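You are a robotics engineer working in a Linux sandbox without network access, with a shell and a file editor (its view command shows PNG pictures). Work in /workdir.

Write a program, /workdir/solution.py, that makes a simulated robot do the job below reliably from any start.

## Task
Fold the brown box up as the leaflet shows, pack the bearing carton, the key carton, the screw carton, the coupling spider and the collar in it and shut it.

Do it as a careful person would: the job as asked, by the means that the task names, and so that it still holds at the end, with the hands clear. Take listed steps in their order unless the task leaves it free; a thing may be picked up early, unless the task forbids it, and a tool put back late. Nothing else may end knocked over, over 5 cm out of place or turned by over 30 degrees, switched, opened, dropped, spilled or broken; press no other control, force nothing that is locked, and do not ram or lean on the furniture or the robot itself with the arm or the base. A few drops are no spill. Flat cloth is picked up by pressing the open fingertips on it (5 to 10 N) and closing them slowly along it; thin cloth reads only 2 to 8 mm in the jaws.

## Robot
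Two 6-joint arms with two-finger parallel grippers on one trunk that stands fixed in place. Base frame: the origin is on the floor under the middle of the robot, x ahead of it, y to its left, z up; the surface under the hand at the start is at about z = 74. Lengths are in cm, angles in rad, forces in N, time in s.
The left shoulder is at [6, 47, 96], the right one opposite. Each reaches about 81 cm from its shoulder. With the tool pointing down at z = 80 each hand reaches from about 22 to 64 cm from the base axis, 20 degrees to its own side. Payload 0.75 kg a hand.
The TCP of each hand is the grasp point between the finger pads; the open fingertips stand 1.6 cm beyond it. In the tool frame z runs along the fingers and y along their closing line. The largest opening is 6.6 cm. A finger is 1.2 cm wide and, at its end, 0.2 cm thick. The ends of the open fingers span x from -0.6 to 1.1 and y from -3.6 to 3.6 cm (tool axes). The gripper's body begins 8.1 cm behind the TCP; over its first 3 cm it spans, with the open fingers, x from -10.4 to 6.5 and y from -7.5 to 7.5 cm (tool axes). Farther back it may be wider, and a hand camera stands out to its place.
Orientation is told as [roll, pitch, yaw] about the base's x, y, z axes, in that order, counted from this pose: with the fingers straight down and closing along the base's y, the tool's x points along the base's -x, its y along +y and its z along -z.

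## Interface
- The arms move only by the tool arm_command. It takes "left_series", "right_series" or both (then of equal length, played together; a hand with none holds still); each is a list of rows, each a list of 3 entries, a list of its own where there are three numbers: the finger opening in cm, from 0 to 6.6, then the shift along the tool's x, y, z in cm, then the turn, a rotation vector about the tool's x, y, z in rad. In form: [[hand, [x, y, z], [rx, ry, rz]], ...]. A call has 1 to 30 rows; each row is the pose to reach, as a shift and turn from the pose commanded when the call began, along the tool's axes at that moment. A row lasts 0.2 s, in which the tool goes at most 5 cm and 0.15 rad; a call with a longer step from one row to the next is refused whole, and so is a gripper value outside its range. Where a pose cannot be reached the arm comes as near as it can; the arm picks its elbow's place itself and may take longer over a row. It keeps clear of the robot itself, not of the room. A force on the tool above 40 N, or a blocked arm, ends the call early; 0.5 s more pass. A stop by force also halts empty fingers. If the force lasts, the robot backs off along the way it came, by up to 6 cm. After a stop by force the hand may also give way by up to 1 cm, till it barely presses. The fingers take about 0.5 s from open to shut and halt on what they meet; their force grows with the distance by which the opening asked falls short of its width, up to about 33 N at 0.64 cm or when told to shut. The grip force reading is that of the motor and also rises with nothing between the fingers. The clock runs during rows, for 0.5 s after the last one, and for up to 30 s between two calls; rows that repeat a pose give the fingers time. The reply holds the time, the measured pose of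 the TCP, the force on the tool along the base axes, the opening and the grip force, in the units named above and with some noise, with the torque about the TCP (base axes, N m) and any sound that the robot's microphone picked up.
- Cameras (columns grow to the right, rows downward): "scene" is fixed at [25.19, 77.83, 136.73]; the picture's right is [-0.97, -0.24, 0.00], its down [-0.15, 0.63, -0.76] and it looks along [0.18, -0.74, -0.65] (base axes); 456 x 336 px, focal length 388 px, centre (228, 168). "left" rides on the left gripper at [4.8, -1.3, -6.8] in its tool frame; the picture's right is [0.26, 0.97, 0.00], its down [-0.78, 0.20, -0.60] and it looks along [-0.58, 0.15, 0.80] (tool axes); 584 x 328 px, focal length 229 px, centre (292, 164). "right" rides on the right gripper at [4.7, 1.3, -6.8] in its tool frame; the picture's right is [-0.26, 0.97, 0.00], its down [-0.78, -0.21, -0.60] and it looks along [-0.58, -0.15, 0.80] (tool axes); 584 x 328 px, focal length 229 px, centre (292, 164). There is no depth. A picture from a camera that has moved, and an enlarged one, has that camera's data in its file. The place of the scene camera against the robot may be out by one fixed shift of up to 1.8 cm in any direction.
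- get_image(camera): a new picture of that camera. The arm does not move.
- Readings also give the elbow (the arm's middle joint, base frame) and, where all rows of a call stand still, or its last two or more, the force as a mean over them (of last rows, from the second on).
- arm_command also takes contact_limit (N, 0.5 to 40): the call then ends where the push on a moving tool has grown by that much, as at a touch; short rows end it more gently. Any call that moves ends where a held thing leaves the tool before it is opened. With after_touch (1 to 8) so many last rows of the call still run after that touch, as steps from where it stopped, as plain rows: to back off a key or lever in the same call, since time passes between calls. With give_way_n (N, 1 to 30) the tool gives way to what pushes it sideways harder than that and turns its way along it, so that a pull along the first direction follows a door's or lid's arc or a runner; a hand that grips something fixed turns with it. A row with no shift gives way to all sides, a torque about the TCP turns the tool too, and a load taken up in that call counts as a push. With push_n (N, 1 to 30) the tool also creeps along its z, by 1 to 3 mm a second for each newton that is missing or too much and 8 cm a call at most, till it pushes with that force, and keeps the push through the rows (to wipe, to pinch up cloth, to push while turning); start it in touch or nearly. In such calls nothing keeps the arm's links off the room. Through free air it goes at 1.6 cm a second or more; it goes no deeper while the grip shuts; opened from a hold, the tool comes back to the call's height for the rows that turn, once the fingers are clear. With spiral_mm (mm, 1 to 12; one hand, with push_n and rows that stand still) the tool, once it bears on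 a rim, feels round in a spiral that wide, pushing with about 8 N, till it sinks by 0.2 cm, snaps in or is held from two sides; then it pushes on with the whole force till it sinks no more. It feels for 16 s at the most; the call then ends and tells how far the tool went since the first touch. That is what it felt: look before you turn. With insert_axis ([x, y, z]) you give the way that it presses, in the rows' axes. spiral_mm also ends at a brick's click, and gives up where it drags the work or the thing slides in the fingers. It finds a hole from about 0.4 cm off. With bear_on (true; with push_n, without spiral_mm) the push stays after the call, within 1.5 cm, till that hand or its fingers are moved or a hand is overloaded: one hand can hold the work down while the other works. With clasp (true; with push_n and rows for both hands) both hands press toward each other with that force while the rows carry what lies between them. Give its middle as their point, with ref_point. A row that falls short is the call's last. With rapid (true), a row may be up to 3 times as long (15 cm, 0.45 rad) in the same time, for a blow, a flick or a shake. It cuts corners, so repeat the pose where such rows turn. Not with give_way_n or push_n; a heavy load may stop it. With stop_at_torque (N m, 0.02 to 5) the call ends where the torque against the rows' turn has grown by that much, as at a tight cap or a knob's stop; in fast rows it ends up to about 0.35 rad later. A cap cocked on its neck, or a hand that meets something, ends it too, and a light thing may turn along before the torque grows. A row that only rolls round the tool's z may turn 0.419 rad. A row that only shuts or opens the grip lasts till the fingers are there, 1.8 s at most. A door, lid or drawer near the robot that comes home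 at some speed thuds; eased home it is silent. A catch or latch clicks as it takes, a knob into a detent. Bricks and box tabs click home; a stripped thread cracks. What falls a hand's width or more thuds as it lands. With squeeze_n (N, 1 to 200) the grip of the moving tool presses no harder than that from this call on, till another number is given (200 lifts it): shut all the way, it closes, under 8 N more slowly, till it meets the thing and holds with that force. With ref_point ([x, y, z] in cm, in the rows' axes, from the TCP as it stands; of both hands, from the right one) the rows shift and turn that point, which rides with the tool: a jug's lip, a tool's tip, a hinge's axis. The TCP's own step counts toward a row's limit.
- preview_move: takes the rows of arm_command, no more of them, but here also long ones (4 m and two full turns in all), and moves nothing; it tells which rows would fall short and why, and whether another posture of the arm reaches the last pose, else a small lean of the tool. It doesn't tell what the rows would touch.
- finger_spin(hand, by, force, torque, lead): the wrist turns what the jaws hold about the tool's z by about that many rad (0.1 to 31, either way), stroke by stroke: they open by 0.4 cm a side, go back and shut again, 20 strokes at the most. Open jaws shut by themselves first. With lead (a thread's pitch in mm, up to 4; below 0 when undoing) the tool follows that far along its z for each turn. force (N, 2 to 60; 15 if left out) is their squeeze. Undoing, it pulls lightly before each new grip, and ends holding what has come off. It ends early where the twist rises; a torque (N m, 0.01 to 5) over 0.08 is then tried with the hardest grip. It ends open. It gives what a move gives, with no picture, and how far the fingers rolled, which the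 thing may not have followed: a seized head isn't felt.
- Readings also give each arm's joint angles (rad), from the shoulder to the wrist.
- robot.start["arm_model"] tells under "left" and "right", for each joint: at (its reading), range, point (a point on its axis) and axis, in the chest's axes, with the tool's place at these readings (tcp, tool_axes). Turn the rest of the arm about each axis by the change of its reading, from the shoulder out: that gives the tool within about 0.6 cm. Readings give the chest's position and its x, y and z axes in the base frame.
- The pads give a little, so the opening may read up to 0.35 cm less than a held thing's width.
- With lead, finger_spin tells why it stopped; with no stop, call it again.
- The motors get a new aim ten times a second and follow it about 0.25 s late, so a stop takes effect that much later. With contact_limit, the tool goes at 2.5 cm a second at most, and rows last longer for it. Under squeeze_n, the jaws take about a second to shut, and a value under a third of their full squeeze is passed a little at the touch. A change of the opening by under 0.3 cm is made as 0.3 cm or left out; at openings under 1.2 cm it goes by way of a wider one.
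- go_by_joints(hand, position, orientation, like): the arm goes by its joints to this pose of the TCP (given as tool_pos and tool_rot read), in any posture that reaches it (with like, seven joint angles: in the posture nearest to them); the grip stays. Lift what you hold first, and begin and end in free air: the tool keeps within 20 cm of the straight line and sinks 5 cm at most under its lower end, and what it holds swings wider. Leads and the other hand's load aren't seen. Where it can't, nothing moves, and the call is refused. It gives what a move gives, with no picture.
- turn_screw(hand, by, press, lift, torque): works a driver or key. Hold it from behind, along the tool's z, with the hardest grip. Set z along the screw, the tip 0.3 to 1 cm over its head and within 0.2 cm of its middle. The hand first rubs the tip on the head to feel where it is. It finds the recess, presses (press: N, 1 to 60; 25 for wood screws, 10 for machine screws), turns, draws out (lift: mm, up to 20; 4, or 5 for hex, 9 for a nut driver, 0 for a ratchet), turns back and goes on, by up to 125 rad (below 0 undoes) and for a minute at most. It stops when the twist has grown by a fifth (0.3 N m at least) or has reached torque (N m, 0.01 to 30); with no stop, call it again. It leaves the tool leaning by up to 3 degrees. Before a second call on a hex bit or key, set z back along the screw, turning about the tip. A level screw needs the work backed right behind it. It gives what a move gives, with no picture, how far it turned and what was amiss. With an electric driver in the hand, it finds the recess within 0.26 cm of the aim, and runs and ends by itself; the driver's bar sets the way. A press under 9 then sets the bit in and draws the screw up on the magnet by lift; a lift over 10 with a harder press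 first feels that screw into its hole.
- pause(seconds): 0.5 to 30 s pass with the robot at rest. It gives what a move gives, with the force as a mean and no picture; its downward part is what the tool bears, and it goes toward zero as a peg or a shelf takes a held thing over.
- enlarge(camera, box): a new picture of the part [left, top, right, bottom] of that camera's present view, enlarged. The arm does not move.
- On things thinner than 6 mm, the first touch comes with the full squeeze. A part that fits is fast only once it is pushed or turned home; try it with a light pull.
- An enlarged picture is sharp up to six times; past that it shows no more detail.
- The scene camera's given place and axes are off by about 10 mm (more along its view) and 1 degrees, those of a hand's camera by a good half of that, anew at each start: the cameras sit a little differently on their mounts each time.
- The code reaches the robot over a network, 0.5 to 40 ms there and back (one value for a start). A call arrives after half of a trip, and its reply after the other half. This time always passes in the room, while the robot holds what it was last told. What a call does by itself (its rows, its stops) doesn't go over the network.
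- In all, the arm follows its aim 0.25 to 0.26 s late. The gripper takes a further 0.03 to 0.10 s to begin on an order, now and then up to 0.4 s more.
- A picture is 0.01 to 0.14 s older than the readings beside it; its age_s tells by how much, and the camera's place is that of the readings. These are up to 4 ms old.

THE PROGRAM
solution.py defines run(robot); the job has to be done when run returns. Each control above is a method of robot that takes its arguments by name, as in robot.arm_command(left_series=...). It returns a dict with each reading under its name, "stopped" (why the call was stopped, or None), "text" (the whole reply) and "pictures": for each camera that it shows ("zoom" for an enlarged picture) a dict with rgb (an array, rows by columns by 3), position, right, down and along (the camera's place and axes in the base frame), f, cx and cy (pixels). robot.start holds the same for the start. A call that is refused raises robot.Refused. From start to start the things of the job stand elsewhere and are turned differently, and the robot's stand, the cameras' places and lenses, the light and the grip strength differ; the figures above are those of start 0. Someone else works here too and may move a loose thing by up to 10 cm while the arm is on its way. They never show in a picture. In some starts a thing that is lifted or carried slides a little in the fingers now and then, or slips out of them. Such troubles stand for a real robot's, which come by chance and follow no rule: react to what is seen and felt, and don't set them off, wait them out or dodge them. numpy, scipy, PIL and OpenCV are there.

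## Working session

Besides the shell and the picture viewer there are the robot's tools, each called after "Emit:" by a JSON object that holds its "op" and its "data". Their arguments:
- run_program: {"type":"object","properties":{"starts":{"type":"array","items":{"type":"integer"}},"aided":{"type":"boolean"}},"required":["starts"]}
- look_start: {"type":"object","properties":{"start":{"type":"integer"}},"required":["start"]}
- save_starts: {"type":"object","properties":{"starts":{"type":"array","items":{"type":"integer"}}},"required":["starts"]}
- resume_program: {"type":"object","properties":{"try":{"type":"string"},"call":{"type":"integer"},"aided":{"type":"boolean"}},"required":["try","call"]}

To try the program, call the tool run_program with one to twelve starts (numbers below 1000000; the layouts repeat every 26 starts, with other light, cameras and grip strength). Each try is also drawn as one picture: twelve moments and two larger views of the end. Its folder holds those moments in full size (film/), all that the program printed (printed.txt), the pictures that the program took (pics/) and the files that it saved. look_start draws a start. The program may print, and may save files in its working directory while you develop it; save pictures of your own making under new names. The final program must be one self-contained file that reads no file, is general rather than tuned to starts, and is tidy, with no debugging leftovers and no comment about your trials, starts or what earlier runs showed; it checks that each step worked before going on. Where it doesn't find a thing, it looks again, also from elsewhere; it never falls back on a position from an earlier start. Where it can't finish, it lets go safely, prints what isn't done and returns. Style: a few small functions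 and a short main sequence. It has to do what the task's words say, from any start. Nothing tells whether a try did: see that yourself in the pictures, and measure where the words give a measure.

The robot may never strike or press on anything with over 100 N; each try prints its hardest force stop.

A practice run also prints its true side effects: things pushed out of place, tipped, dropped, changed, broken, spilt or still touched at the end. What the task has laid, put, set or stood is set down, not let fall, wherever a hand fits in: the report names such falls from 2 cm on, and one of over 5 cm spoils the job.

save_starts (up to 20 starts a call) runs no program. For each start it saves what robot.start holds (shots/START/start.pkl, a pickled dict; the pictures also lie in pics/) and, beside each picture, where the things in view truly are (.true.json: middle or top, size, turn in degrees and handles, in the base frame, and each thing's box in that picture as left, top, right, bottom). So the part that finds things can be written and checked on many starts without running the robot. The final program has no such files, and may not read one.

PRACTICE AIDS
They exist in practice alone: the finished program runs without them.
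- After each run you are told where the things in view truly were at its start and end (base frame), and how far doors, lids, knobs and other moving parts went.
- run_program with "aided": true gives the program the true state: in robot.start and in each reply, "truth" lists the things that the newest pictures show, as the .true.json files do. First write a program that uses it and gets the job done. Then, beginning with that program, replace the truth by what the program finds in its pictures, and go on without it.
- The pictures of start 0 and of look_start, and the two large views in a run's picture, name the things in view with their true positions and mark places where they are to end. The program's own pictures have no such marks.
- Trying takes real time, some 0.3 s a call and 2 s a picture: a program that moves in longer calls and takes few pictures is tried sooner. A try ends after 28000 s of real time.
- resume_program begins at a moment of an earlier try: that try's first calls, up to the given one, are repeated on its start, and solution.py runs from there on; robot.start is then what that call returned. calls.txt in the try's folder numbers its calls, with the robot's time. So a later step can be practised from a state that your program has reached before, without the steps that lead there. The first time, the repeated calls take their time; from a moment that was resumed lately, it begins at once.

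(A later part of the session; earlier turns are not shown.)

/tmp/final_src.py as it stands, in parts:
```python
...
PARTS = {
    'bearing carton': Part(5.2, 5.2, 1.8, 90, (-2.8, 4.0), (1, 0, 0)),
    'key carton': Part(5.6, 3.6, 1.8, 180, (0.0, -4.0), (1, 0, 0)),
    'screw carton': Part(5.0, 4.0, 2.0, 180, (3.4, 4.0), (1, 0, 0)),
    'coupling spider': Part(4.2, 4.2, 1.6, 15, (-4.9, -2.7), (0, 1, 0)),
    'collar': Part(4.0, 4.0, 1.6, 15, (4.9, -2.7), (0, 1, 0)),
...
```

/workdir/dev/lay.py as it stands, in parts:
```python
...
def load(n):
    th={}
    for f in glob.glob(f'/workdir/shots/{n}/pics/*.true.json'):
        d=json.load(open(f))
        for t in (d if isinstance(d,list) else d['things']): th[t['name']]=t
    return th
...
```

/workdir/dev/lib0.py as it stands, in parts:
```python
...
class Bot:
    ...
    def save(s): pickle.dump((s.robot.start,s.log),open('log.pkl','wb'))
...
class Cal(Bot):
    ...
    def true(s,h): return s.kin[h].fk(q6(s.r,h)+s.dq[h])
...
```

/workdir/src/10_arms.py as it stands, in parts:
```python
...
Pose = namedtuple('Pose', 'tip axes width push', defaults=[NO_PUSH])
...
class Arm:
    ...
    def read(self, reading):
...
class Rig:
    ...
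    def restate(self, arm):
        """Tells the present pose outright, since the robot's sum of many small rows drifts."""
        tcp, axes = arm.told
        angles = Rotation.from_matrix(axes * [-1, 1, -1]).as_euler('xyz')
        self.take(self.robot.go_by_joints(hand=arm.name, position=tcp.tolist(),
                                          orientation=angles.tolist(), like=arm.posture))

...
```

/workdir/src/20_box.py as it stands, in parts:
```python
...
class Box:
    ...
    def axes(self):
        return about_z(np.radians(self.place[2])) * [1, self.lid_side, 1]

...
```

Emit:
{"op": "resume_program", "data": {"try": "074_start12", "call": 355, "aided": true}}

```text
start 12: the program ran to its end; ended at 762 s after 56 calls; force stops 0; side effects: none; picture: runs/076_start12/film.png
truly, at the start (base frame, cm): brown box middle [32.3, 9.3, 74.1], turned -16.0 degrees; bearing carton middle [59.5, 40.6, 74.9], turned 173.0 degrees; brown box inside top [32.4, 9.5, 74.3], turned -16.0 degrees; key carton middle [54.3, 28.4, 74.9], turned 112.0 degrees; screw carton middle [63.6, 10.9, 75.0], turned 99.0 degrees; coupling spider middle [46.4, -10.2, 74.8], turned 166.0 degrees; collar middle [57.7, 2.3, 74.8], turned -129.0 degrees; brown box right front ear middle [39.3, -4.5, 74.1], turned to -0.0 degrees (shut 90.0, open 0.0); brown box wall top middle [28.4, -4.0, 74.1], turned to -0.0 degrees (shut 90.0, open 0.0); brown box front wall middle [29.2, -1.3, 74.1], turned to -0.0 degrees (shut 90.0, open 0.0); brown box inner wall middle [27.6, -6.5, 74.1], turned to 0.0 degrees (shut 90.0, open 0.0); brown box lid middle [38.4, 30.1, 74.1], turned to 0.0 degrees (shut 90.0, open 0.0); brown box right side middle [42.4, 6.3, 74.1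], turned to 0.0 degrees (shut 90.0, open 0.0); brown box left lid wing middle [29.3, 33.1, 74.1], turned to 0.0 degrees (shut 90.0, open 0.0); brown box right lid wing middle [47.7, 27.7, 74.1], turned to 0.0 degrees (shut 90.0, open 0.0); brown box back wall middle [35.4, 19.9, 74.1], turned to -0.0 degrees (shut 90.0, open 0.0)
truly, at the end (base frame, cm): brown box middle [33.0, -8.1, 74.2], turned 0.0 degrees; bearing carton middle [59.5, 40.6, 74.9], turned 173.0 degrees; brown box inside top [33.0, -7.9, 74.3], turned 0.0 degrees; key carton middle [54.8, 28.1, 74.9], turned 110.0 degrees; screw carton middle [63.6, 10.9, 75.0], turned 99.0 degrees; coupling spider middle [54.9, -13.2, 74.8], turned -152.0 degrees; collar middle [57.7, 2.3, 74.8], turned -129.0 degrees; brown box wall top middle [32.9, -16.5, 78.9], turned to 90.7 degrees (shut 90.0, open 0.0); brown box front wall middle [32.9, -16.8, 76.6], turned to 89.4 degrees (shut 90.0, open 0.0); brown box inner wall middle [32.9, -16.1, 76.6], turned to 88.5 degrees (shut 90.0, open 0.0); brown box lid flap middle [33.1, 23.6, 74.2], turned to 0.5 degrees (shut 90.0, open 0.0); brown box lid middle [33.1, 13.5, 74.1], turned to 0.1 degrees (shut 90.0, open 0.0); brown box left side middle [24.8, -8.1, 76.6], turned to 90.0 degrees (shut 90.0, open 0.0); brown box left lid wing middle [23.5, 13.9, 74.2], turned to 0.4 degrees (shut 90.0, open 0.0); brown box right side middle [41.1, -8.1, 76.6], turned to 90.0 degrees (shut 90.0, open 0.0); brown box right lid wing middle [42.6, 13.8, 74.2], turned to 0.5 degrees (shut 90.0, open 0.0)
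truly, parts that move: brown box right front ear turns from 90 (shut) to 0 (open) degrees: -0 at the start, -0 to 90.2 on the way, 89.6 at the end; brown box wall top turns from 90 (shut) to 0 (open) degrees: -0 at the start, -0 to 97.8 on the way, 90.7 at the end; brown box front wall turns from 90 (shut) to 0 (open) degrees: -0 at the start, -0 to 90.6 on the way, 89.4 at the end; brown box inner wall turns from 90 (shut) to 0 (open) degrees: 0 at the start, 0 to 106.5 on the way, 88.5 at the end; brown box lid turns from 90 (shut) to 0 (open) degrees: 0 at the start, -0.2 to 0.5 on the way, 0.1 at the end; brown box right side turns from 90 (shut) to 0 (open) degrees: 0 at the start, 0 to 90 on the way, 90 at the end; brown box left lid wing turns from 90 (shut) to 0 (open) degrees: 0 at the start, 0 to 0.4 on the way, 0.4 at the end; brown box right lid wing turns from 90 (shut) to 0 (open) degrees: 0 at the start, 0 to 0.6 on the way, 0.5 at the end
```

```bash
cd /workdir; ./oo
```

```text
== runs/076_start12
   glance r raise_front 0.90 285 d 0.26 0.13 -0.39
374 roll_front r e[0.3 -0.1 0.0] F[-3 -2 3] w3.21 g0 
375 roll_front r e[0.3 -0.2 0.2] F[-3 -3 -0] w3.21 g0 fw=85
376 roll_front r e[0.2 0.6 0.4] F[-2 -5 7] w3.51 g1 wt=11 fw=91 iw=32
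377 roll_front r e[0.1 0.1 0.3] F[-2 -4 5] w3.54 g1 wt=20 iw=39
378 roll_front r e[0.1 -0.3 -0.3] F[-1 -4 8] w2.57 g0 ffe=90 wt=59
379 roll_front r e[0.1 -0.2 -0.2] F[-2 -4 6] w3.19 g0 wt=87 iw=36
380 roll_front r e[0.2 -0.2 0.3] F[-0 0 0] w2.78 g4 wt=98 iw=49 stopped in row 11 (right hand): the held thing left the tool; the commanded pose is now the measured one
382 roll_front r e[0.2 -0.2 0.2] F[-1 -3 9] w2.78 g4 
383 roll_front r e[0.2 0.5 0.4] F[4 5 -0] w1.89 g30 wt=93 iw=68
384 roll_front r e[0.3 0.3 0.5] F[2 4 2] w1.22 g30 wt=72 iw=100 @33.2 -7.7 0.4
385 roll_front r e[0.3 0.2 0.5] F[-4 -6 8] w1.19 g30 wt=71 iw=102
386 roll_front r e[0.4 0.1 0.4] F[-3 -4 7] w0.92 g33 wt=74 iw=106 ns=90
387 roll_front r e[0.4 0.1 0.6] F[-4 -8 10] w1.27 g33 wt=80 iw=100 heard: click, click
388 roll_front r e[-0.1 -0.0 -0.4] F[0 -1 3] w1.67 g10 @33.4 -8.1 0.4
389 roll_front r e[-0.2 -0.1 -0.4] F[-2 -2 1] w1.46 g3  stopped in row 5 (right hand): the held thing left the tool; the commanded pose is now the measured one
391 roll_front r e[-0.2 -0.1 -0.4] F[4 4 -3] w1.46 g2 
392 roll_front r e[-0.3 -0.1 -0.4] F[4 5 -2] w1.40 g0 iw=98
393 roll_front r e[-0.3 -0.1 -0.5] F[4 5 -3] w1.38 g0 
394 roll_front r e[-0.3 -0.2 -0.5] F[3 5 -4] w1.38 g0 @33.2 -7.8 0.0
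395 roll_front r e[-0.0 0.1 -0.0] F[3 5 -3] w2.97 g0 
401 press_home r e[0.1 -0.0 0.1] F[0 0 2] w4.97 g0 
402 press_home r e[0.1 -0.0 0.1] F[1 1 3] w4.97 g0 
403 press_home r e[0.0 -0.1 -0.0] F[1 0 13] w4.97 g0 
404 press_home r e[0.0 -0.0 -0.1] F[1 -1 21] w4.97 g0 wt=90 iw=89
405 press_home r e[0.0 -0.0 -0.1] F[0 -1 28] w4.97 g0 
406 press_home r e[-0.1 0.2 0.1] F[4 4 -2] w4.97 g0 @33.0 -8.1 -0.2
411 LOOK 0.97 @ 32.6 -7.9 -0.1 err -0.39 0.22 0.26 fw 91/89 wt 53/91 iw 102/88 trim -0.02 0.17
```

```bash
cd /workdir; cat > dev/pk.py <<'E'
exec(open('/workdir/dev/v.py').read())
for d in sorted(glob.glob('/workdir/runs/'+sys.argv[1]+'*')):
    L=[l for l in pickle.load(open(d+'/log.pkl','rb')) if l[1]=='pinch_up']; full={int(l.split()[0]):l.split(None,2)[2].strip() for l in open(d+'/full.txt')}
    G=[]
    for l in L:
        if not G or l[0]-G[-1][-1][0]>3: G.append([])
        G[-1].append(l)
    for g in G:
        i=int(full[g[0][0]][0]=='r'); P=[Pose(*l[2][i]) for l in g]; s=np.sign(P[1].axes[2,1])*-1
        ho=[(p.tip+.45*p.axes[:,0]+s*p.width/2*p.axes[:,1])[2]-74 for p in P]; hi=[(p.tip+.45*p.axes[:,0]-s*p.width/2*p.axes[:,1])[2]-74 for p in P]
        k=max(j for j,p in enumerate(P) if abs(p.width-P[1].width)<.2 and j<len(P)-2)+2
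        print(d[-7:],g[0][0],' '.join('%d/%d'%(100*a,100*b) for a,b in zip(ho[1:k],hi[1:k])),'|',*[' '.join(full[l[0]].split()[4:10])[:34]+';' for l in g[k-1:k+1]])
E
python dev/pk.py 074
```

```text
start12 130 0/60 0/47 -1/41 -2/31 -1/25 5/24 3/24 0/26 | F[-0 2 22] w4.94 g4; F[-9 -4 27] w4.56 g21 ns=40;
start12 194 -6/53 -5/45 -5/38 -8/29 -8/19 -4/19 6/21 -4/23 -6/22 | F[-4 -7 28] w4.97 g3; F[5 -0 24] w4.43 g19 fs=41;
start12 259 0/59 0/51 0/41 0/33 1/27 4/23 2/23 0/25 | F[2 -2 16] w4.59 g7; F[-5 -12 30] w4.05 g20 iw=40;
start17 129 -2/59 -4/46 -2/39 -3/33 -1/28 5/28 -2/28 0/32 | F[-0 5 15] w5.07 g5; F[0 1 2] w4.20 g4 @40.2;
start17 152 0/59 0/45 -1/39 -5/30 1/30 9/30 0/30 0/32 | F[0 5 17] w4.98 g4; F[-8 -2 27] w4.45 g21 ns=41;
start17 234 -6/52 -4/47 -3/39 -4/38 -4/39 | F[-4 -7 28] w4.84 g0; F[7 3 16] w3.33 g0 @33.3;
start17 270 -5/55 -4/47 -4/38 -3/30 -3/23 -1/19 -1/18 -7/16 | F[-4 -8 29] w4.90 g0; F[2 -1 26] w4.45 g20 fs=40;
start17 334 -1/55 -4/46 -4/35 -4/29 -5/21 0/20 4/19 5/20 0/22 | F[2 -2 15] w4.84 g13; F[-3 -8 26] w4.17 g25 iw=41;
start20 130 -2/57 -2/48 -3/37 -1/32 -2/24 -2/19 2/19 -1/18 -2/20 | F[-0 -2 22] w5.29 g13; F[-7 3 26] w4.45 g21 ns=41;
start20 213 0/60 -1/51 -1/45 0/34 0/29 1/27 6/26 3/26 -3/24 | F[-7 10 32] w5.03 g5; F[-0 1 3] w3.69 g0 fs=8;
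start20 254 -1/58 0/49 0/43 -3/34 -2/27 1/26 1/26 -2/26 | F[-5 8 29] w5.03 g6; F[3 1 28] w4.47 g20 fs=50;
start20 318 0/57 -1/46 -1/40 -2/32 0/26 1/22 13/23 -2/21 0/25 | F[0 0 12] w4.49 g3; F[-4 11 29] w4.17 g22 iw=40;
```

```bash
cd /workdir
cat > /tmp/p1.py <<'E'
exec(open('/workdir/dev/v.py').read())
ims=[]
for n in range(0,26):
    best={}
    for h in('left','right'):
        d=json.load(open(f'shots/{n}/pics/000_{h}.true.json')); im=np.array(Image.open(f'shots/{n}/pics/000_{h}.png').convert('RGB'))
        for t in (d if isinstance(d,list) else d['things']):
            if t['name'] in PARTS:
                b=t['box']; c=(b[0]+b[2])/2,(b[1]+b[3])/2; s=np.hypot(c[0]-292,c[1]-100)
                if s<best.get(t['name'],(999,))[0]: best[t['name']]=(s,cv2.getRectSubPix(im,(56,56),c))
    ims.append(np.vstack([best.get(k,(0,np.zeros((56,56,3),np.uint8)))[1] for k in PARTS]))
Image.fromarray(cv2.resize(np.vstack([np.hstack(ims[:13]),np.hstack(ims[13:])]),None,fx=1.7,fy=1.7)).save('view/a.png')
E
python /tmp/p1.py
```

```text
Traceback (most recent call last):
  File "/tmp/p1.py", line 9, in <module>
    b=t['box']; c=(b[0]+b[2])/2,(b[1]+b[3])/2; s=np.hypot(c[0]-292,c[1]-100)
      ~^^^^^^^
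KeyError: 'box'
```

View /workdir/view/a.png

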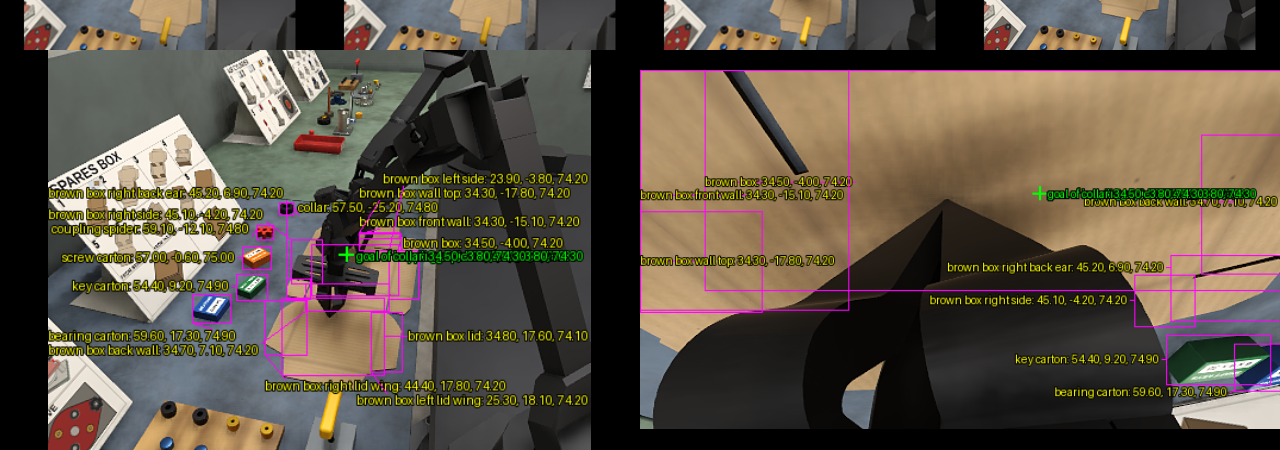

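```bash
cd /workdir && ls . src dev && wc -l src/*.py dev/*.py && cat src/10_arms.py
```

```text
.:
dev
o
oo
pics
runs
shots
solution.py
src
start0
view

dev:
an.py
cl.py
e1.py
e2.py
e3.py
e4.py
e5.py
e6.py
e7.py
e8.py
e9.py
ed.py
geo.py
h.py
kin.py
lay.py
lib0.py
mk.py
mock.py
pk.py
show.py
t0.py
t1.py
t2.py
t3.py
t4.py
t5.py
t6.py
v.py

src:
10_arms.py
20_box.py
30_sight.py
32_look.py
35_hold.py
40_crease.py
50_walls.py
60_lid.py
70_pack.py
   282 src/10_arms.py
    88 src/20_box.py
   203 src/30_sight.py
   182 src/32_look.py
    94 src/35_hold.py
   137 src/40_crease.py
   120 src/50_walls.py
    50 src/60_lid.py
    77 src/70_pack.py
    68 dev/an.py
    16 dev/cl.py
    17 dev/e1.py
    15 dev/e2.py
    12 dev/e3.py
    21 dev/e4.py
    28 dev/e5.py
    27 dev/e6.py
    44 dev/e7.py
    24 dev/e8.py
    50 dev/e9.py
     9 dev/ed.py
    58 dev/geo.py
    71 dev/h.py
    16 dev/kin.py
    24 dev/lay.py
   205 dev/lib0.py
     9 dev/mk.py
    69 dev/mock.py
    12 dev/pk.py
    12 dev/show.py
    23 dev/t0.py
    28 dev/t1.py
   188 dev/t2.py
    19 dev/t3.py
    93 dev/t4.py
     1 dev/t5.py
    19 dev/t6.py
    21 dev/v.py
  2432 total
"""Folds a roll-end mailer from its flat blank, packs five parts in it and shuts it.

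Lengths are in cm and forces in N. Joint angles are in rad; folds and leans are in degrees.
"""
import re
from collections import namedtuple
from contextlib import suppress
from functools import partial
from itertools import product

import cv2
import numpy as np
from scipy import ndimage
from scipy.optimize import least_squares
from scipy.spatial import cKDTree
from scipy.spatial.transform import Rotation
from scipy.stats import qmc

TABLE = 74.0
OPEN = 6.6
UP = np.array([0.0, 0.0, 1.0])
NO_PUSH = np.zeros(3)


class Failed(Exception):
    """A step did not work."""


class Blocked(Failed):
    """A move was stopped or cannot be reached."""


def sin(degrees):
    return np.sin(np.radians(degrees))


def cos(degrees):
    return np.cos(np.radians(degrees))


def bearing(vector):
    return np.degrees(np.arctan2(vector[1], vector[0]))


def unit(vector):
    return np.asarray(vector, float) / np.linalg.norm(vector)


def turn(vector):
    return cv2.Rodrigues(np.asarray(vector, float))[0]


def turn_vector(matrix):
    return Rotation.from_matrix(matrix).as_rotvec()


def about_y(angle):
    return turn([0, angle, 0])


def about_z(angle):
    return turn([0, 0, angle])


# ---------------------------------------------------------------------------------------- arms

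UPPER_ARM, ELBOW_BEND, FOREARM, HAND = 30.585, 0.196, 30.0, 19.97
FINGERTIP = np.array([0.35, 0.0, 1.6])
JOINT_MIN = np.array([-3.05, -1.81, 0.27, -2.95, 0.1, -3.0])
JOINT_MAX = np.array([3.05, 1.19, 3.1, 2.95, 2.1, 3.0])
JOINT_SAG = np.array([0, 18.5, 8.7, 0, 0, 0]) / 1000
JOINT_FRICTION = np.array([3, 10.5, 6.5, 2, 2, 4.5]) / 1000
JOINT_STIFFNESS = np.array([130, 200, 210, 45, 100, 30]) * 100.0

# The point between the fingertips, the tool's axes, the opening and the force to exert.
Pose = namedtuple('Pose', 'tip axes width push', defaults=[NO_PUSH])


def shifted(pose, shift):
    return Pose(pose.tip + shift, pose.axes, pose.width)


def lowest(pose):
    """The height of the lowest corner of the fingertips."""
    return pose.tip[2] - np.abs(pose.axes[2, :2]) @ [0.45, pose.width / 2]


def camera_frame(picture):
    axes = np.c_[picture['right'], picture['down'], picture['along']]
    return np.array(picture['position']), Rotation.from_matrix(axes).as_matrix()


class Arm:
    """Kinematics of one arm, its calibration and what it was last told."""

    def __init__(self, name, reading):
        self.name = name
        self.side = 1 if name == 'left' else -1
        self.shoulder = np.array([6.0, 47.0 * self.side, 96.0])
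        self.offsets = np.zeros(6)
        self.mount = np.zeros(6)
        self.trim = 0.0
        self.card_shade = np.array([165, 0.47, 0.06])
        self.read(reading)
        self.take_stock()
        (tcp, axes), (eye, camera) = self.reported, camera_frame(reading['pictures'][name])
        self.seat = axes.T @ (eye - tcp), axes.T @ camera

    def read(self, reading):
        self.posture = list(reading[self.name + '_joint angles'])
        self.width = reading[self.name + '_width']
        self.grip = reading[self.name + '_finger_force']
        self.force = np.array(reading[self.name + '_ft_force'])
        self.torque = np.array(reading[self.name + '_wrist_torque'])
        axes = Rotation.from_euler('xyz', reading[self.name + '_tool_rot']).as_matrix()
        tcp, axes = np.array(reading[self.name + '_tool_pos']), axes * [-1, 1, -1]
        self.reported = tcp, axes
        self.encoders = self.joints(Pose(tcp + axes @ FINGERTIP, axes, self.width))

    def take_stock(self):
        """Goes on from the measured pose, as the robot does at the start and after a stop."""
        self.told = self.reported
        self.aim = self.pose()
        self.slack = np.zeros(6)

    def chain(self, q):
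        """The TCP, the tool's axes, and a point and an axis for each joint."""
        waist = about_z(q[0])
        fore = waist @ about_y(q[1] + q[2])
        rolled = fore @ about_z(q[3])
        axes = rolled @ about_y(q[4]) @ about_z(q[5])
        elbow = self.shoulder + UPPER_ARM * (waist @ about_y(q[1] + ELBOW_BEND))[:, 2]
        wrist = elbow + FOREARM * fore[:, 2]
        points = np.array([self.shoulder, self.shoulder, elbow, wrist, wrist, wrist])
        lines = np.array([UP, waist[:, 1], waist[:, 1], fore[:, 2], rolled[:, 1], axes[:, 2]])
        return wrist + HAND * axes[:, 2], axes, points, lines

    def pose_at(self, q, width):
        tcp, axes = self.chain(q)[:2]
        return Pose(tcp + axes @ FINGERTIP, axes, width)

    def pose(self):
        return shifted(self.pose_at(self.encoders + self.offsets, self.width), -self.trim * UP)

    def joints(self, pose):
        wrist = pose.tip - pose.axes @ (FINGERTIP + HAND * UP) - self.shoulder
        span = (wrist @ wrist - UPPER_ARM ** 2 - FOREARM ** 2) / (2 * UPPER_ARM * FOREARM)
        elbow = np.arccos(np.clip(span, -1, 1))
        lift = (np.arctan2(np.hypot(*wrist[:2]), wrist[2])
                - np.arctan2(FOREARM * np.sin(elbow), UPPER_ARM + FOREARM * np.cos(elbow)))
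        waist = np.arctan2(wrist[1], wrist[0])
        rest = (about_z(waist) @ about_y(lift + elbow)).T @ pose.axes
        return np.array([waist, lift - ELBOW_BEND, elbow + ELBOW_BEND,
                         np.arctan2(rest[1, 2], rest[0, 2]), np.arccos(np.clip(rest[2, 2], -1, 1)),
                         np.arctan2(rest[2, 1], -rest[2, 0])])

    def reaches(self, pose, margin=0.0):
        q = self.joints(pose) - self.offsets
        bent = q[2] + self.offsets[2] > JOINT_MIN[2]
        return bent and (q > JOINT_MIN + margin).all() and (q < JOINT_MAX - margin).all()

    def straight(self, poses, step, swing):
        """Small steps along straight lines through the poses."""
        steps, a = [], self.aim
        for b in poses:
            twist = turn_vector(a.axes.T @ b.axes)
            count = int(max(np.linalg.norm(b.tip - a.tip) / step, np.linalg.norm(twist) / swing,
                            np.linalg.norm(b.push - a.push) / 4)) + 1
            for t in np.arange(1, count + 1) / count:
                steps.append(Pose(a.tip + t * (b.tip - a.tip), a.axes @ turn(t * twist),
                                  a.width + t * (b.width - a.width), a.push + t * (b.push - a.push)))
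            a = b
        return steps

    def by_joints(self, pose):
        """Small steps to the pose along a straight line of the joint angles."""
        a, b = self.joints(self.aim), self.joints(pose)
        count = int(max(np.abs(b - a).max() / 0.1, np.linalg.norm(pose.tip - self.aim.tip) / 3)) + 1
        return [self.pose_at(a + t * (b - a), pose.width) for t in np.arange(1, count + 1) / count]

    def orders(self, steps):
        """What to tell the robot for these steps, allowing for offsets, friction and give."""
        orders, (tcp, axes), before = [], self.told, self.joints(self.aim)
        for pose in steps:
            q = self.joints(pose)
            self.slack = np.clip(self.slack + (q - before) / 0.004, -1, 1)
            points, lines = self.chain(q)[2:]
            give = np.cross(lines, pose.tip - points) @ pose.push / JOINT_STIFFNESS
            goal = self.chain(q - self.offsets - JOINT_SAG + JOINT_FRICTION * self.slack + give)
            goal = goal[0] + self.trim * UP, goal[1]
            shift, twist = goal[0] - tcp, turn_vector(axes.T @ goal[1])
            count = int(max(np.linalg.norm(shift) / 4.9, np.linalg.norm(twist) / 0.148)) + 1
            orders += [(tcp + t * shift, axes @ turn(t * twist), float(np.clip(pose.width, 0, OPEN)))
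                       for t in np.arange(1, count + 1) / count]
            tcp, axes, before, self.aim = goal[0], goal[1], q, pose
        return orders

    def rows(self, orders):
        tcp, axes = self.told
        self.told = orders[-1][:2]
        return [[width, (axes.T @ (p - tcp)).tolist(), turn_vector(axes.T @ r).tolist()]
                for p, r, width in orders]


class Rig:
    """Both arms, moved by poses of their fingertips."""

    def __init__(self, robot):
        self.robot = robot
        self.arms = [Arm(name, robot.start) for name in ('left', 'right')]
        self.clicks = 0

    def ends(self, box):
        """The arm on the side of the lid, and the one on the side of the front wall."""
        return self.arms[::box.lid_side]

    def take(self, reading):
        for arm in self.arms:
            arm.read(reading)
        self.clicks += reading['text'].partition('heard:')[2].count('click')

    def play(self, paths, wait=1, **options):
        orders = {arm: arm.orders(steps) for arm, steps in paths.items()}
        count, done = max(map(len, orders.values())) + wait, 0
        for series in orders.values():
            series += series[-1:] * (count - len(series))
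        while done < count:
            rows = {arm.name + '_series': arm.rows(series[done:done + 30])
                    for arm, series in orders.items()}
            reply = self.robot.arm_command(**rows, **options)
            self.take(reply)
            let_slip = re.search(r'row (\d+).*left the tool', reply['text'])
            if let_slip and len(paths) == 1:
                arm, = paths
                done += max(int(let_slip[1]) - 1, 1)
                arm.told = orders[arm][done - 1][:2]
                self.restate(arm)
            elif reply['stopped'] or 'out of reach' in reply['text']:
                for arm in paths:
                    arm.take_stock()
                raise Blocked(reply['stopped'] or 'a pose was out of reach')
            else:
                done += 30

    def move(self, arm, *poses, step=2.0, swing=0.08, **options):
        """Takes one hand through the poses along straight lines."""
        steps = arm.straight(poses, step, swing)
        if not all(map(arm.reaches, poses)):
            raise Blocked(f'the {arm.name} hand cannot reach that far')
        self.play({arm: steps}, **options)

    def travel(self, goals):
        """Takes the hands through free air."""
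        if not all(arm.reaches(pose) for arm, pose in goals.items()):
            raise Blocked('a hand cannot reach that far')
        self.play({arm: arm.by_joints(pose) for arm, pose in goals.items()}, wait=4)

    def restate(self, arm):
        """Tells the present pose outright, since the robot's sum of many small rows drifts."""
        tcp, axes = arm.told
        angles = Rotation.from_matrix(axes * [-1, 1, -1]).as_euler('xyz')
        self.take(self.robot.go_by_joints(hand=arm.name, position=tcp.tolist(),
                                          orientation=angles.tolist(), like=arm.posture))

    def rise(self, arm, height):
        """Lifts the fingertips to at least this height above the table."""
        missing = TABLE + height - arm.aim.tip[2]
        if missing > 0.5:
            self.move(arm, shifted(arm.aim, missing * UP), step=3.0)

    def hover(self, arm, pose, height=9.0):
        """Brings the hand over a pose, at this height above the table."""
        self.rise(arm, height)
        self.travel({arm: shifted(pose, (TABLE + height - pose.tip[2]) * UP)})
        self.restate(arm)

    def land(self, arm, pose):
        """Sets a fingertip down gently and learns from the touch how high the hand truly is."""
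        self.move(arm, shifted(pose, 1.2 * UP), wait=0)
        self.move(arm, shifted(pose, 0), pose._replace(push=-8 * UP), step=0.41)
        arm.trim += np.clip(lowest(arm.pose()) - lowest(pose), -0.5, 0.5)
```

```bash
cd /workdir && cat src/20_box.py src/30_sight.py
```

```text
# ----------------------------------------------------------------------------------------- box

CARD = 0.3
Panel = namedtuple('Panel', 'parent pivot axis outline')


def both_halves(half):
    return half + [(-u, v) for u, v in half[::-1]]


def cutting_plan():
    """The flat blank. u runs away from the robot, v from the floor's middle toward the lid."""
    plan = {
        'floor': Panel(None, (0, 0), (0, 0), both_halves([(8.18, -8.65), (8.18, 8.65)])),
        'front wall': Panel('floor', (0, -8.65), (-1, 0), both_halves([(8.3, -13.46), (8.3, -8.65)])),
        'wall top': Panel('front wall', (0, -13.46), (-1, 0),
                          both_halves([(7.93, -14.12), (7.93, -13.46)])),
        'inner wall': Panel('wall top', (0, -14.12), (-1, 0), both_halves(
            [(2.72, -18.5), (2.95, -18.8), (6.0, -18.8), (6.27, -18.5), (7.56, -18.5), (7.93, -14.12)])),
        'back wall': Panel('floor', (0, 8.65), (1, 0), both_halves([(8.18, 8.65), (8.18, 13.45)])),
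        'lid': Panel('back wall', (0, 13.45), (1, 0), both_halves([(7.82, 13.45), (7.82, 29.75)])),
        'flap': Panel('lid', (0, 29.75), (1, 0), both_halves([(7.3, 29.75), (6.1, 33.72)])),
    }
    paired = {
        'side': ('floor', (8.15, 0), (0, -1), [(8.15, -8.32), (13, -8.32), (13, 8.32), (8.15, 8.32)]),
        'front ear': ('{} side', (0, -8.32), (-1, 0),
                      [(8.54, -8.32), (8.54, -14.13), (11.8, -14.13), (12.8, -12.13), (12.8, -8.32)]),
        'back ear': ('{} side', (0, 8.32), (1, 0),
                     [(12.8, 8.32), (12.8, 11.88), (11.8, 13.85), (8.55, 13.85), (8.55, 8.32)]),
        'wing': ('lid', (7.7, 0), (0, -1), [(7.7, 14.08), (8.6, 14.3), (9.25, 14.7), (10.18, 15.66),
                                            (10.97, 16.9), (11.8, 18.47), (11.8, 27.55), (7.7, 29.1)]),
    }
    for where, s in (('far', 1), ('near', -1)):
        for name, (parent, pivot, axis, outline) in paired.items():
            plan[f'{where} {name}'] = Panel(parent.format(where), (s * pivot[0], pivot[1]),
                                            (axis[0], s * axis[1]), [(s * u, v) for u, v in outline[::s]])
    return plan


PANELS = cutting_plan()


class Box:
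    """Where the box lies and how far each panel is folded.

    The lid may point to either side; v is mirrored with it, so one plan serves for both.
    """

    def __init__(self, place, lid_side):
        self.place = np.array(place, float)
        self.lid_side = lid_side
        self.folds = dict.fromkeys(PANELS, 0.0)

    def copy(self):
        other = Box(self.place, self.lid_side)
        other.folds.update(self.folds)
        return other

    @property
    def axes(self):
        return about_z(np.radians(self.place[2])) * [1, self.lid_side, 1]

    def to_base(self, points):
        return np.asarray(points, float) @ self.axes.T + [*self.place[:2], TABLE]

    def from_base(self, points):
        return (points - self.to_base([0, 0, 0])) @ self.axes

    def pose(self, tip, fingers, camera, width, push=NO_PUSH):
        """A pose given in the box's axes: where the fingers point, and the camera's side."""
        z = self.axes @ unit(fingers)
        y = unit(np.cross(z, self.axes @ camera))
        return Pose(self.to_base(tip), np.c_[np.cross(y, z), y, z], width, self.axes @ push)

    def panel_frames(self):
        """For each panel, the turn and the shift that take it from the plan to the box's axes."""
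        frames = {None: (np.eye(3), CARD / 2 * UP)}
        for name, panel in PANELS.items():
            (axes, shift), pivot = frames[panel.parent], np.array([*panel.pivot, 0])
            folded = axes @ turn(np.radians(self.folds[name]) * np.array([*panel.axis, 0]))
            frames[name] = folded, shift + (axes - folded) @ pivot
        return frames

    def folded(self, flat):
        """Takes points of the plan, listed by panel, to the box's axes."""
        frames = self.panel_frames()
        return np.vstack([flat[name] @ frames[name][0].T + frames[name][1] for name in PANELS])


# --------------------------------------------------------------------------------------- sight

FINGER = np.array([(x, y, z) for z, xs, ys in (
    (1.6, (-0.1, 0.8), (0, 0.15)), (-3.4, (-2.2, 1.7), (0.35, 2.3)),
    (-4.9, (-2.7, 2.7), (0.45, 2.6)), (-8.1, (-1.9, 1.9), (0.6, 2.6))) for x in xs for y in ys])


def edge_points(spacing, along=0.0, outward=0.0, off_face=0.0):
    """Points on the edges of both faces of each panel, nudged by the given amounts."""
    flat = {}
    for name, panel in PANELS.items():
        corners, rim = np.array([(*corner, 0) for corner in panel.outline]), []
        for a, b in zip(corners, np.roll(corners, -1, 0)):
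            nudge = along * unit(b - a) + outward * np.cross(unit(b - a), UP)
            rim += list(np.linspace(a, b, int(np.linalg.norm(b - a) / spacing) + 1, False) + nudge)
        flat[name] = np.vstack([rim + face * (CARD / 2 + off_face) * UP for face in (1, -1)])
    return flat


def carried_by(name, hinge):
    return name is not None and (name == hinge or carried_by(PANELS[name].parent, hinge))


CORNERS = edge_points(3.0)
CORNER_SPLITS = np.cumsum([len(points) for points in CORNERS.values()])[:-1]
EDGES = [edge_points(0.2, *nudge) for nudge in 0.01 * np.eye(4, 3, -1)]
MOVES_WITH = np.repeat([[carried_by(name, hinge) for hinge in PANELS] for name in PANELS],
                       [len(points) for points in EDGES[0].values()], 0)


def grown(mask, pixels):
    """The mask widened, or narrowed, by so many pixels."""
    disc = cv2.getStructuringElement(cv2.MORPH_ELLIPSE, (2 * abs(pixels) + 1,) * 2)
    return (cv2.dilate if pixels > 0 else cv2.erode)(mask.astype(np.uint8), disc) > 0


def filled(shape, clouds):
    """A mask of the convex hulls of these clouds of pixels."""
    mask = np.zeros(shape, np.uint8)
    for cloud in clouds:
        cv2.fillConvexPoly(mask, cv2.convexHull((16 * cloud).astype(np.int32)), 1, shift=4)
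    return mask > 0


def sample(image, pixels, outside=0):
    return ndimage.map_coordinates(image, pixels.T[::-1], order=0, cval=outside)


class View:
    """A picture from a hand's camera, sorted into card, background and hidden parts."""

    def __init__(self, arm, picture):
        eye, camera = camera_frame(picture)
        axes = camera @ arm.seat[1].T
        self.encoders = arm.joints(Pose(eye + axes @ (FINGERTIP - arm.seat[0]), axes, arm.width))
        self.arm, self.opening, self.shape = arm, arm.width, picture['rgb'].shape[:2]
        self.focal, self.centre = picture['f'], np.array([picture['cx'], picture['cy']]) - 0.5
        self.locate(arm.offsets, arm.mount)
        self.measure_colours(picture['rgb'])
        fingers = filled(self.shape, self.finger_pixels())
        self.fingers = grown(grown(grown(fingers, 22) & (self.light < 0.5), -2), 5)
        self.hidden = self.fingers | grown(grown(self.light < 0.2, -3), 6)
        self.card = ((self.warmth > -0.17) & (self.warmth < 0.45) & ~self.hidden
                     & (np.abs(self.green - 0.12 * self.warmth) < 0.06))
        self.ground = (self.warmth < -0.33) & (self.light > 0.25) & ~self.hidden
        self.votes = cv2.resize(self.card - self.ground.astype(np.float32), None, fx=0.5, fy=0.5,
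                                interpolation=cv2.INTER_AREA)
        self.edges, self.normals = self.trace_edges()

    def locate(self, offsets, mount):
        self.tcp, self.hand = self.arm.chain(self.encoders + offsets)[:2]
        self.eye = self.tcp + self.hand @ (self.arm.seat[0] + mount[:3])
        self.axes = self.hand @ turn(mount[3:]) @ self.arm.seat[1]

    def pixels(self, points):
        seen = (points - self.eye) @ self.axes
        return seen[..., :2] / np.maximum(seen[..., 2:], 0.5) * self.focal + self.centre

    def finger_pixels(self):
        corners = FINGER + [0, self.opening / 2, 0]
        return self.pixels(self.tcp + np.array([corners, corners * [1, -1, 1]]) @ self.hand.T)

    def on_level(self, pixels, height):
        rays = np.insert((pixels - self.centre) / self.focal, 2, 1, -1) @ self.axes.T
        return self.eye + rays * (height - self.eye[2]) / np.minimum(rays[..., 2:], -0.01)

    def measure_colours(self, rgb):
        """Brightness and two shades of colour, all against the lit card."""
        self.rgb = cv2.GaussianBlur(rgb.astype(np.float32), (0, 0), 0.8)
        red, green, blue = np.moveaxis(np.log(self.rgb + 8), 2, 0)
        shades = np.dstack([self.rgb.mean(2), red - blue, green - (red + blue) / 2])
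        card = (shades[..., 0] > 90) & (np.abs(shades - self.arm.card_shade)[..., 1:] < [0.17, 0.07]).all(2)
        if card.mean() > 0.03:
            self.arm.card_shade = np.median(shades[card], 0)
        self.light = shades[..., 0] / self.arm.card_shade[0]
        self.warmth, self.green = np.moveaxis(shades - self.arm.card_shade, 2, 0)[1:]

    def trace_edges(self):
        """Points where the card borders on the background, and the outward directions there."""
        warm = self.warmth > -0.27
        border = warm & grown(~warm, 1) & grown(self.card, 2) & grown(self.ground, 3) & ~self.hidden
        points = np.argwhere(border[3:-3, 3:-3])[:, ::-1] + 3.0
        smooth = cv2.GaussianBlur(self.warmth, (0, 0), 1.2)
        normals = -np.c_[sample(np.gradient(smooth, axis=1), points), sample(np.gradient(smooth, axis=0), points)]
        normals /= np.linalg.norm(normals, axis=1, keepdims=True) + 1e-9
        steps = np.arange(-2.5, 3.6, 0.5)
        across = points[:, None] + steps[:, None] * normals[:, None]
        tint = self.rgb[..., 0] - np.exp(self.arm.card_shade[1] - 0.3) * self.rgb[..., 2]
        fall = np.maximum(-np.diff(ndimage.map_coordinates(tint, across.T[::-1], order=1).T), 1e-3) ** 2
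        return points + (fall @ steps[1:] / fall.sum(1))[:, None] * normals, normals

    def agreement(self, corners):
        """How much more card than background there is within a box with these corners."""
        pixels = np.split(self.pixels(corners) / 2 - 0.25, CORNER_SPLITS)
        return self.votes[filled(self.votes.shape, pixels)].sum()

    def outline(self, box, edges):
        """The numbers, pixels and outward directions of the edge points on the box's outline."""
        points, along, outward, off_face = edges
        sight = points - self.eye
        facing = [((nudged - points) * sight).sum(1) > 0 for nudged in (outward, off_face)]
        kept = np.flatnonzero((facing[0] != facing[1]) & ~sample(self.hidden, self.pixels(points), True))
        pixels = self.pixels(points[kept])
        normals = (self.pixels(along[kept]) - pixels)[:, ::-1] * [1, -1]
        away = self.pixels((outward + off_face - points)[kept]) - pixels
        normals *= (np.sign((normals * away).sum(1)) / (np.linalg.norm(normals, axis=1) + 1e-12))[:, None]
        body = filled(self.shape, np.split(self.pixels(box.to_base(box.folded(CORNERS))), CORNER_SPLITS))
        free = ~sample(body, pixels + 2 * normals) & ~sample(body, pixels + 4 * normals)
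        return kept[free], pixels[free], normals[free]

    def match(self, box, edges, scale):
        """Pairs seen edges with the outline: the points' numbers, the misses and their weights."""
        numbers, pixels, normals = self.outline(box, edges)
        drawn, seen = np.c_[pixels, 2 * scale * normals], np.c_[self.edges, 2 * scale * self.normals]
        distance, nearest = cKDTree(seen).query(drawn, distance_upper_bound=4 * scale)
        self.found, self.expected = (distance < 2.2).sum(), len(distance)
        near = np.isfinite(distance)
        numbers, self.targets, self.across = numbers[near], self.edges[nearest[near]], normals[near]
        self.marks = box.from_base(edges[0][numbers])
        self.weights = 1 / (1 + (distance[near] / (1.5 * scale)) ** 2)
        return numbers, ((self.targets - pixels[near]) * self.across).sum(1)

    def slopes(self, points):
        """How far the matched points move across the outline for each cm that they move."""
        return np.stack([((self.pixels(points + step) - self.pixels(points)) * self.across).sum(1) * 100
                         for step in 0.01 * np.eye(3)], 1)


def fit(box, views, loose=(), scales=(10, 10, 6, 6, 4, 4, 2, 2, 1, 1, 1), place_play=(3, 3, 10),
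        camera_play=(0.05, 0.002)):
    """Fits the box's place, its folds and the cameras to the edges; returns the share found."""
    play = np.r_[place_play, [20 if name in loose else 0.3 for name in PANELS],
                 np.tile(np.repeat(camera_play, 3), len(views))]
    moved, first = np.zeros(len(play)), 3 + len(PANELS)
    for scale in scales:
        edges, frames = [box.to_base(box.folded(flat)) for flat in EDGES], box.panel_frames()
        pivots = box.to_base([frames[name][0] @ [*p.pivot, 0] + frames[name][1] for name, p in PANELS.items()])
        hinges = box.lid_side * np.array([box.axes @ frames[name][0] @ [*p.axis, 0] for name, p in PANELS.items()])
        system, wanted = np.diag(play ** -2.0), -moved / play ** 2
        for i, view in enumerate(views):
            numbers, misses = view.match(box, edges, scale)
            points = edges[0][numbers]
            slopes, rows = view.slopes(points), np.zeros((len(points), len(play)))
            rows[:, :3] = np.c_[slopes[:, :2], np.radians(np.cross(points - pivots[0], slopes)[:, 2])]
            rows[:, 3:first] = MOVES_WITH[numbers] * np.radians(
                np.cross(points, slopes) @ hinges.T + slopes @ np.cross(pivots, hinges).T)
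            rows[:, first + 6 * i:][:, :6] = -np.c_[slopes, np.cross(points - view.eye, slopes)]
            weighted = rows.T * view.weights ** 2 / (6 * scale)
            system, wanted = system + weighted @ rows, wanted + weighted @ misses
        step = np.linalg.solve(system, wanted)
        moved += step
        box.place += step[:3]
        box.folds = dict(zip(PANELS, list(box.folds.values()) + step[3:first]))
        for view, change in zip(views, step[first:].reshape(-1, 6)):
            view.eye, view.axes = view.eye + change[:3], turn(change[3:]) @ view.axes
    return sum(view.found for view in views) / max(sum(view.expected for view in views), 100)


def search(box, views, places):
    """Puts the box at the best of these places, given with the lid's side."""
    corners = box.folded(CORNERS)

    def agreement(place):
        return sum(view.agreement(Box(place[:3], place[3]).to_base(corners)) for view in views)

    *box.place[:], box.lid_side = max(places, key=agreement)


def recognise(box, views, loose):
    """Refines the expected place and folds, trying each loose panel at all angles."""
    def agreement(name, fold):
        other = box.copy()
        other.folds[name] = fold
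        corners = other.to_base(other.folded(CORNERS))
        return sum(view.agreement(corners) for view in views) - 0.3 * abs(fold - box.folds[name])

    fit(box, views)
    for name in loose * 2:
        folds = box.folds[name], *range(-56 if name.endswith(' ear') else 0, 121, 8)
        box.folds[name] = max(folds, key=partial(agreement, name))
    return fit(box, views, loose, (4, 4, 3, 2, 2, 1, 1, 1))
```

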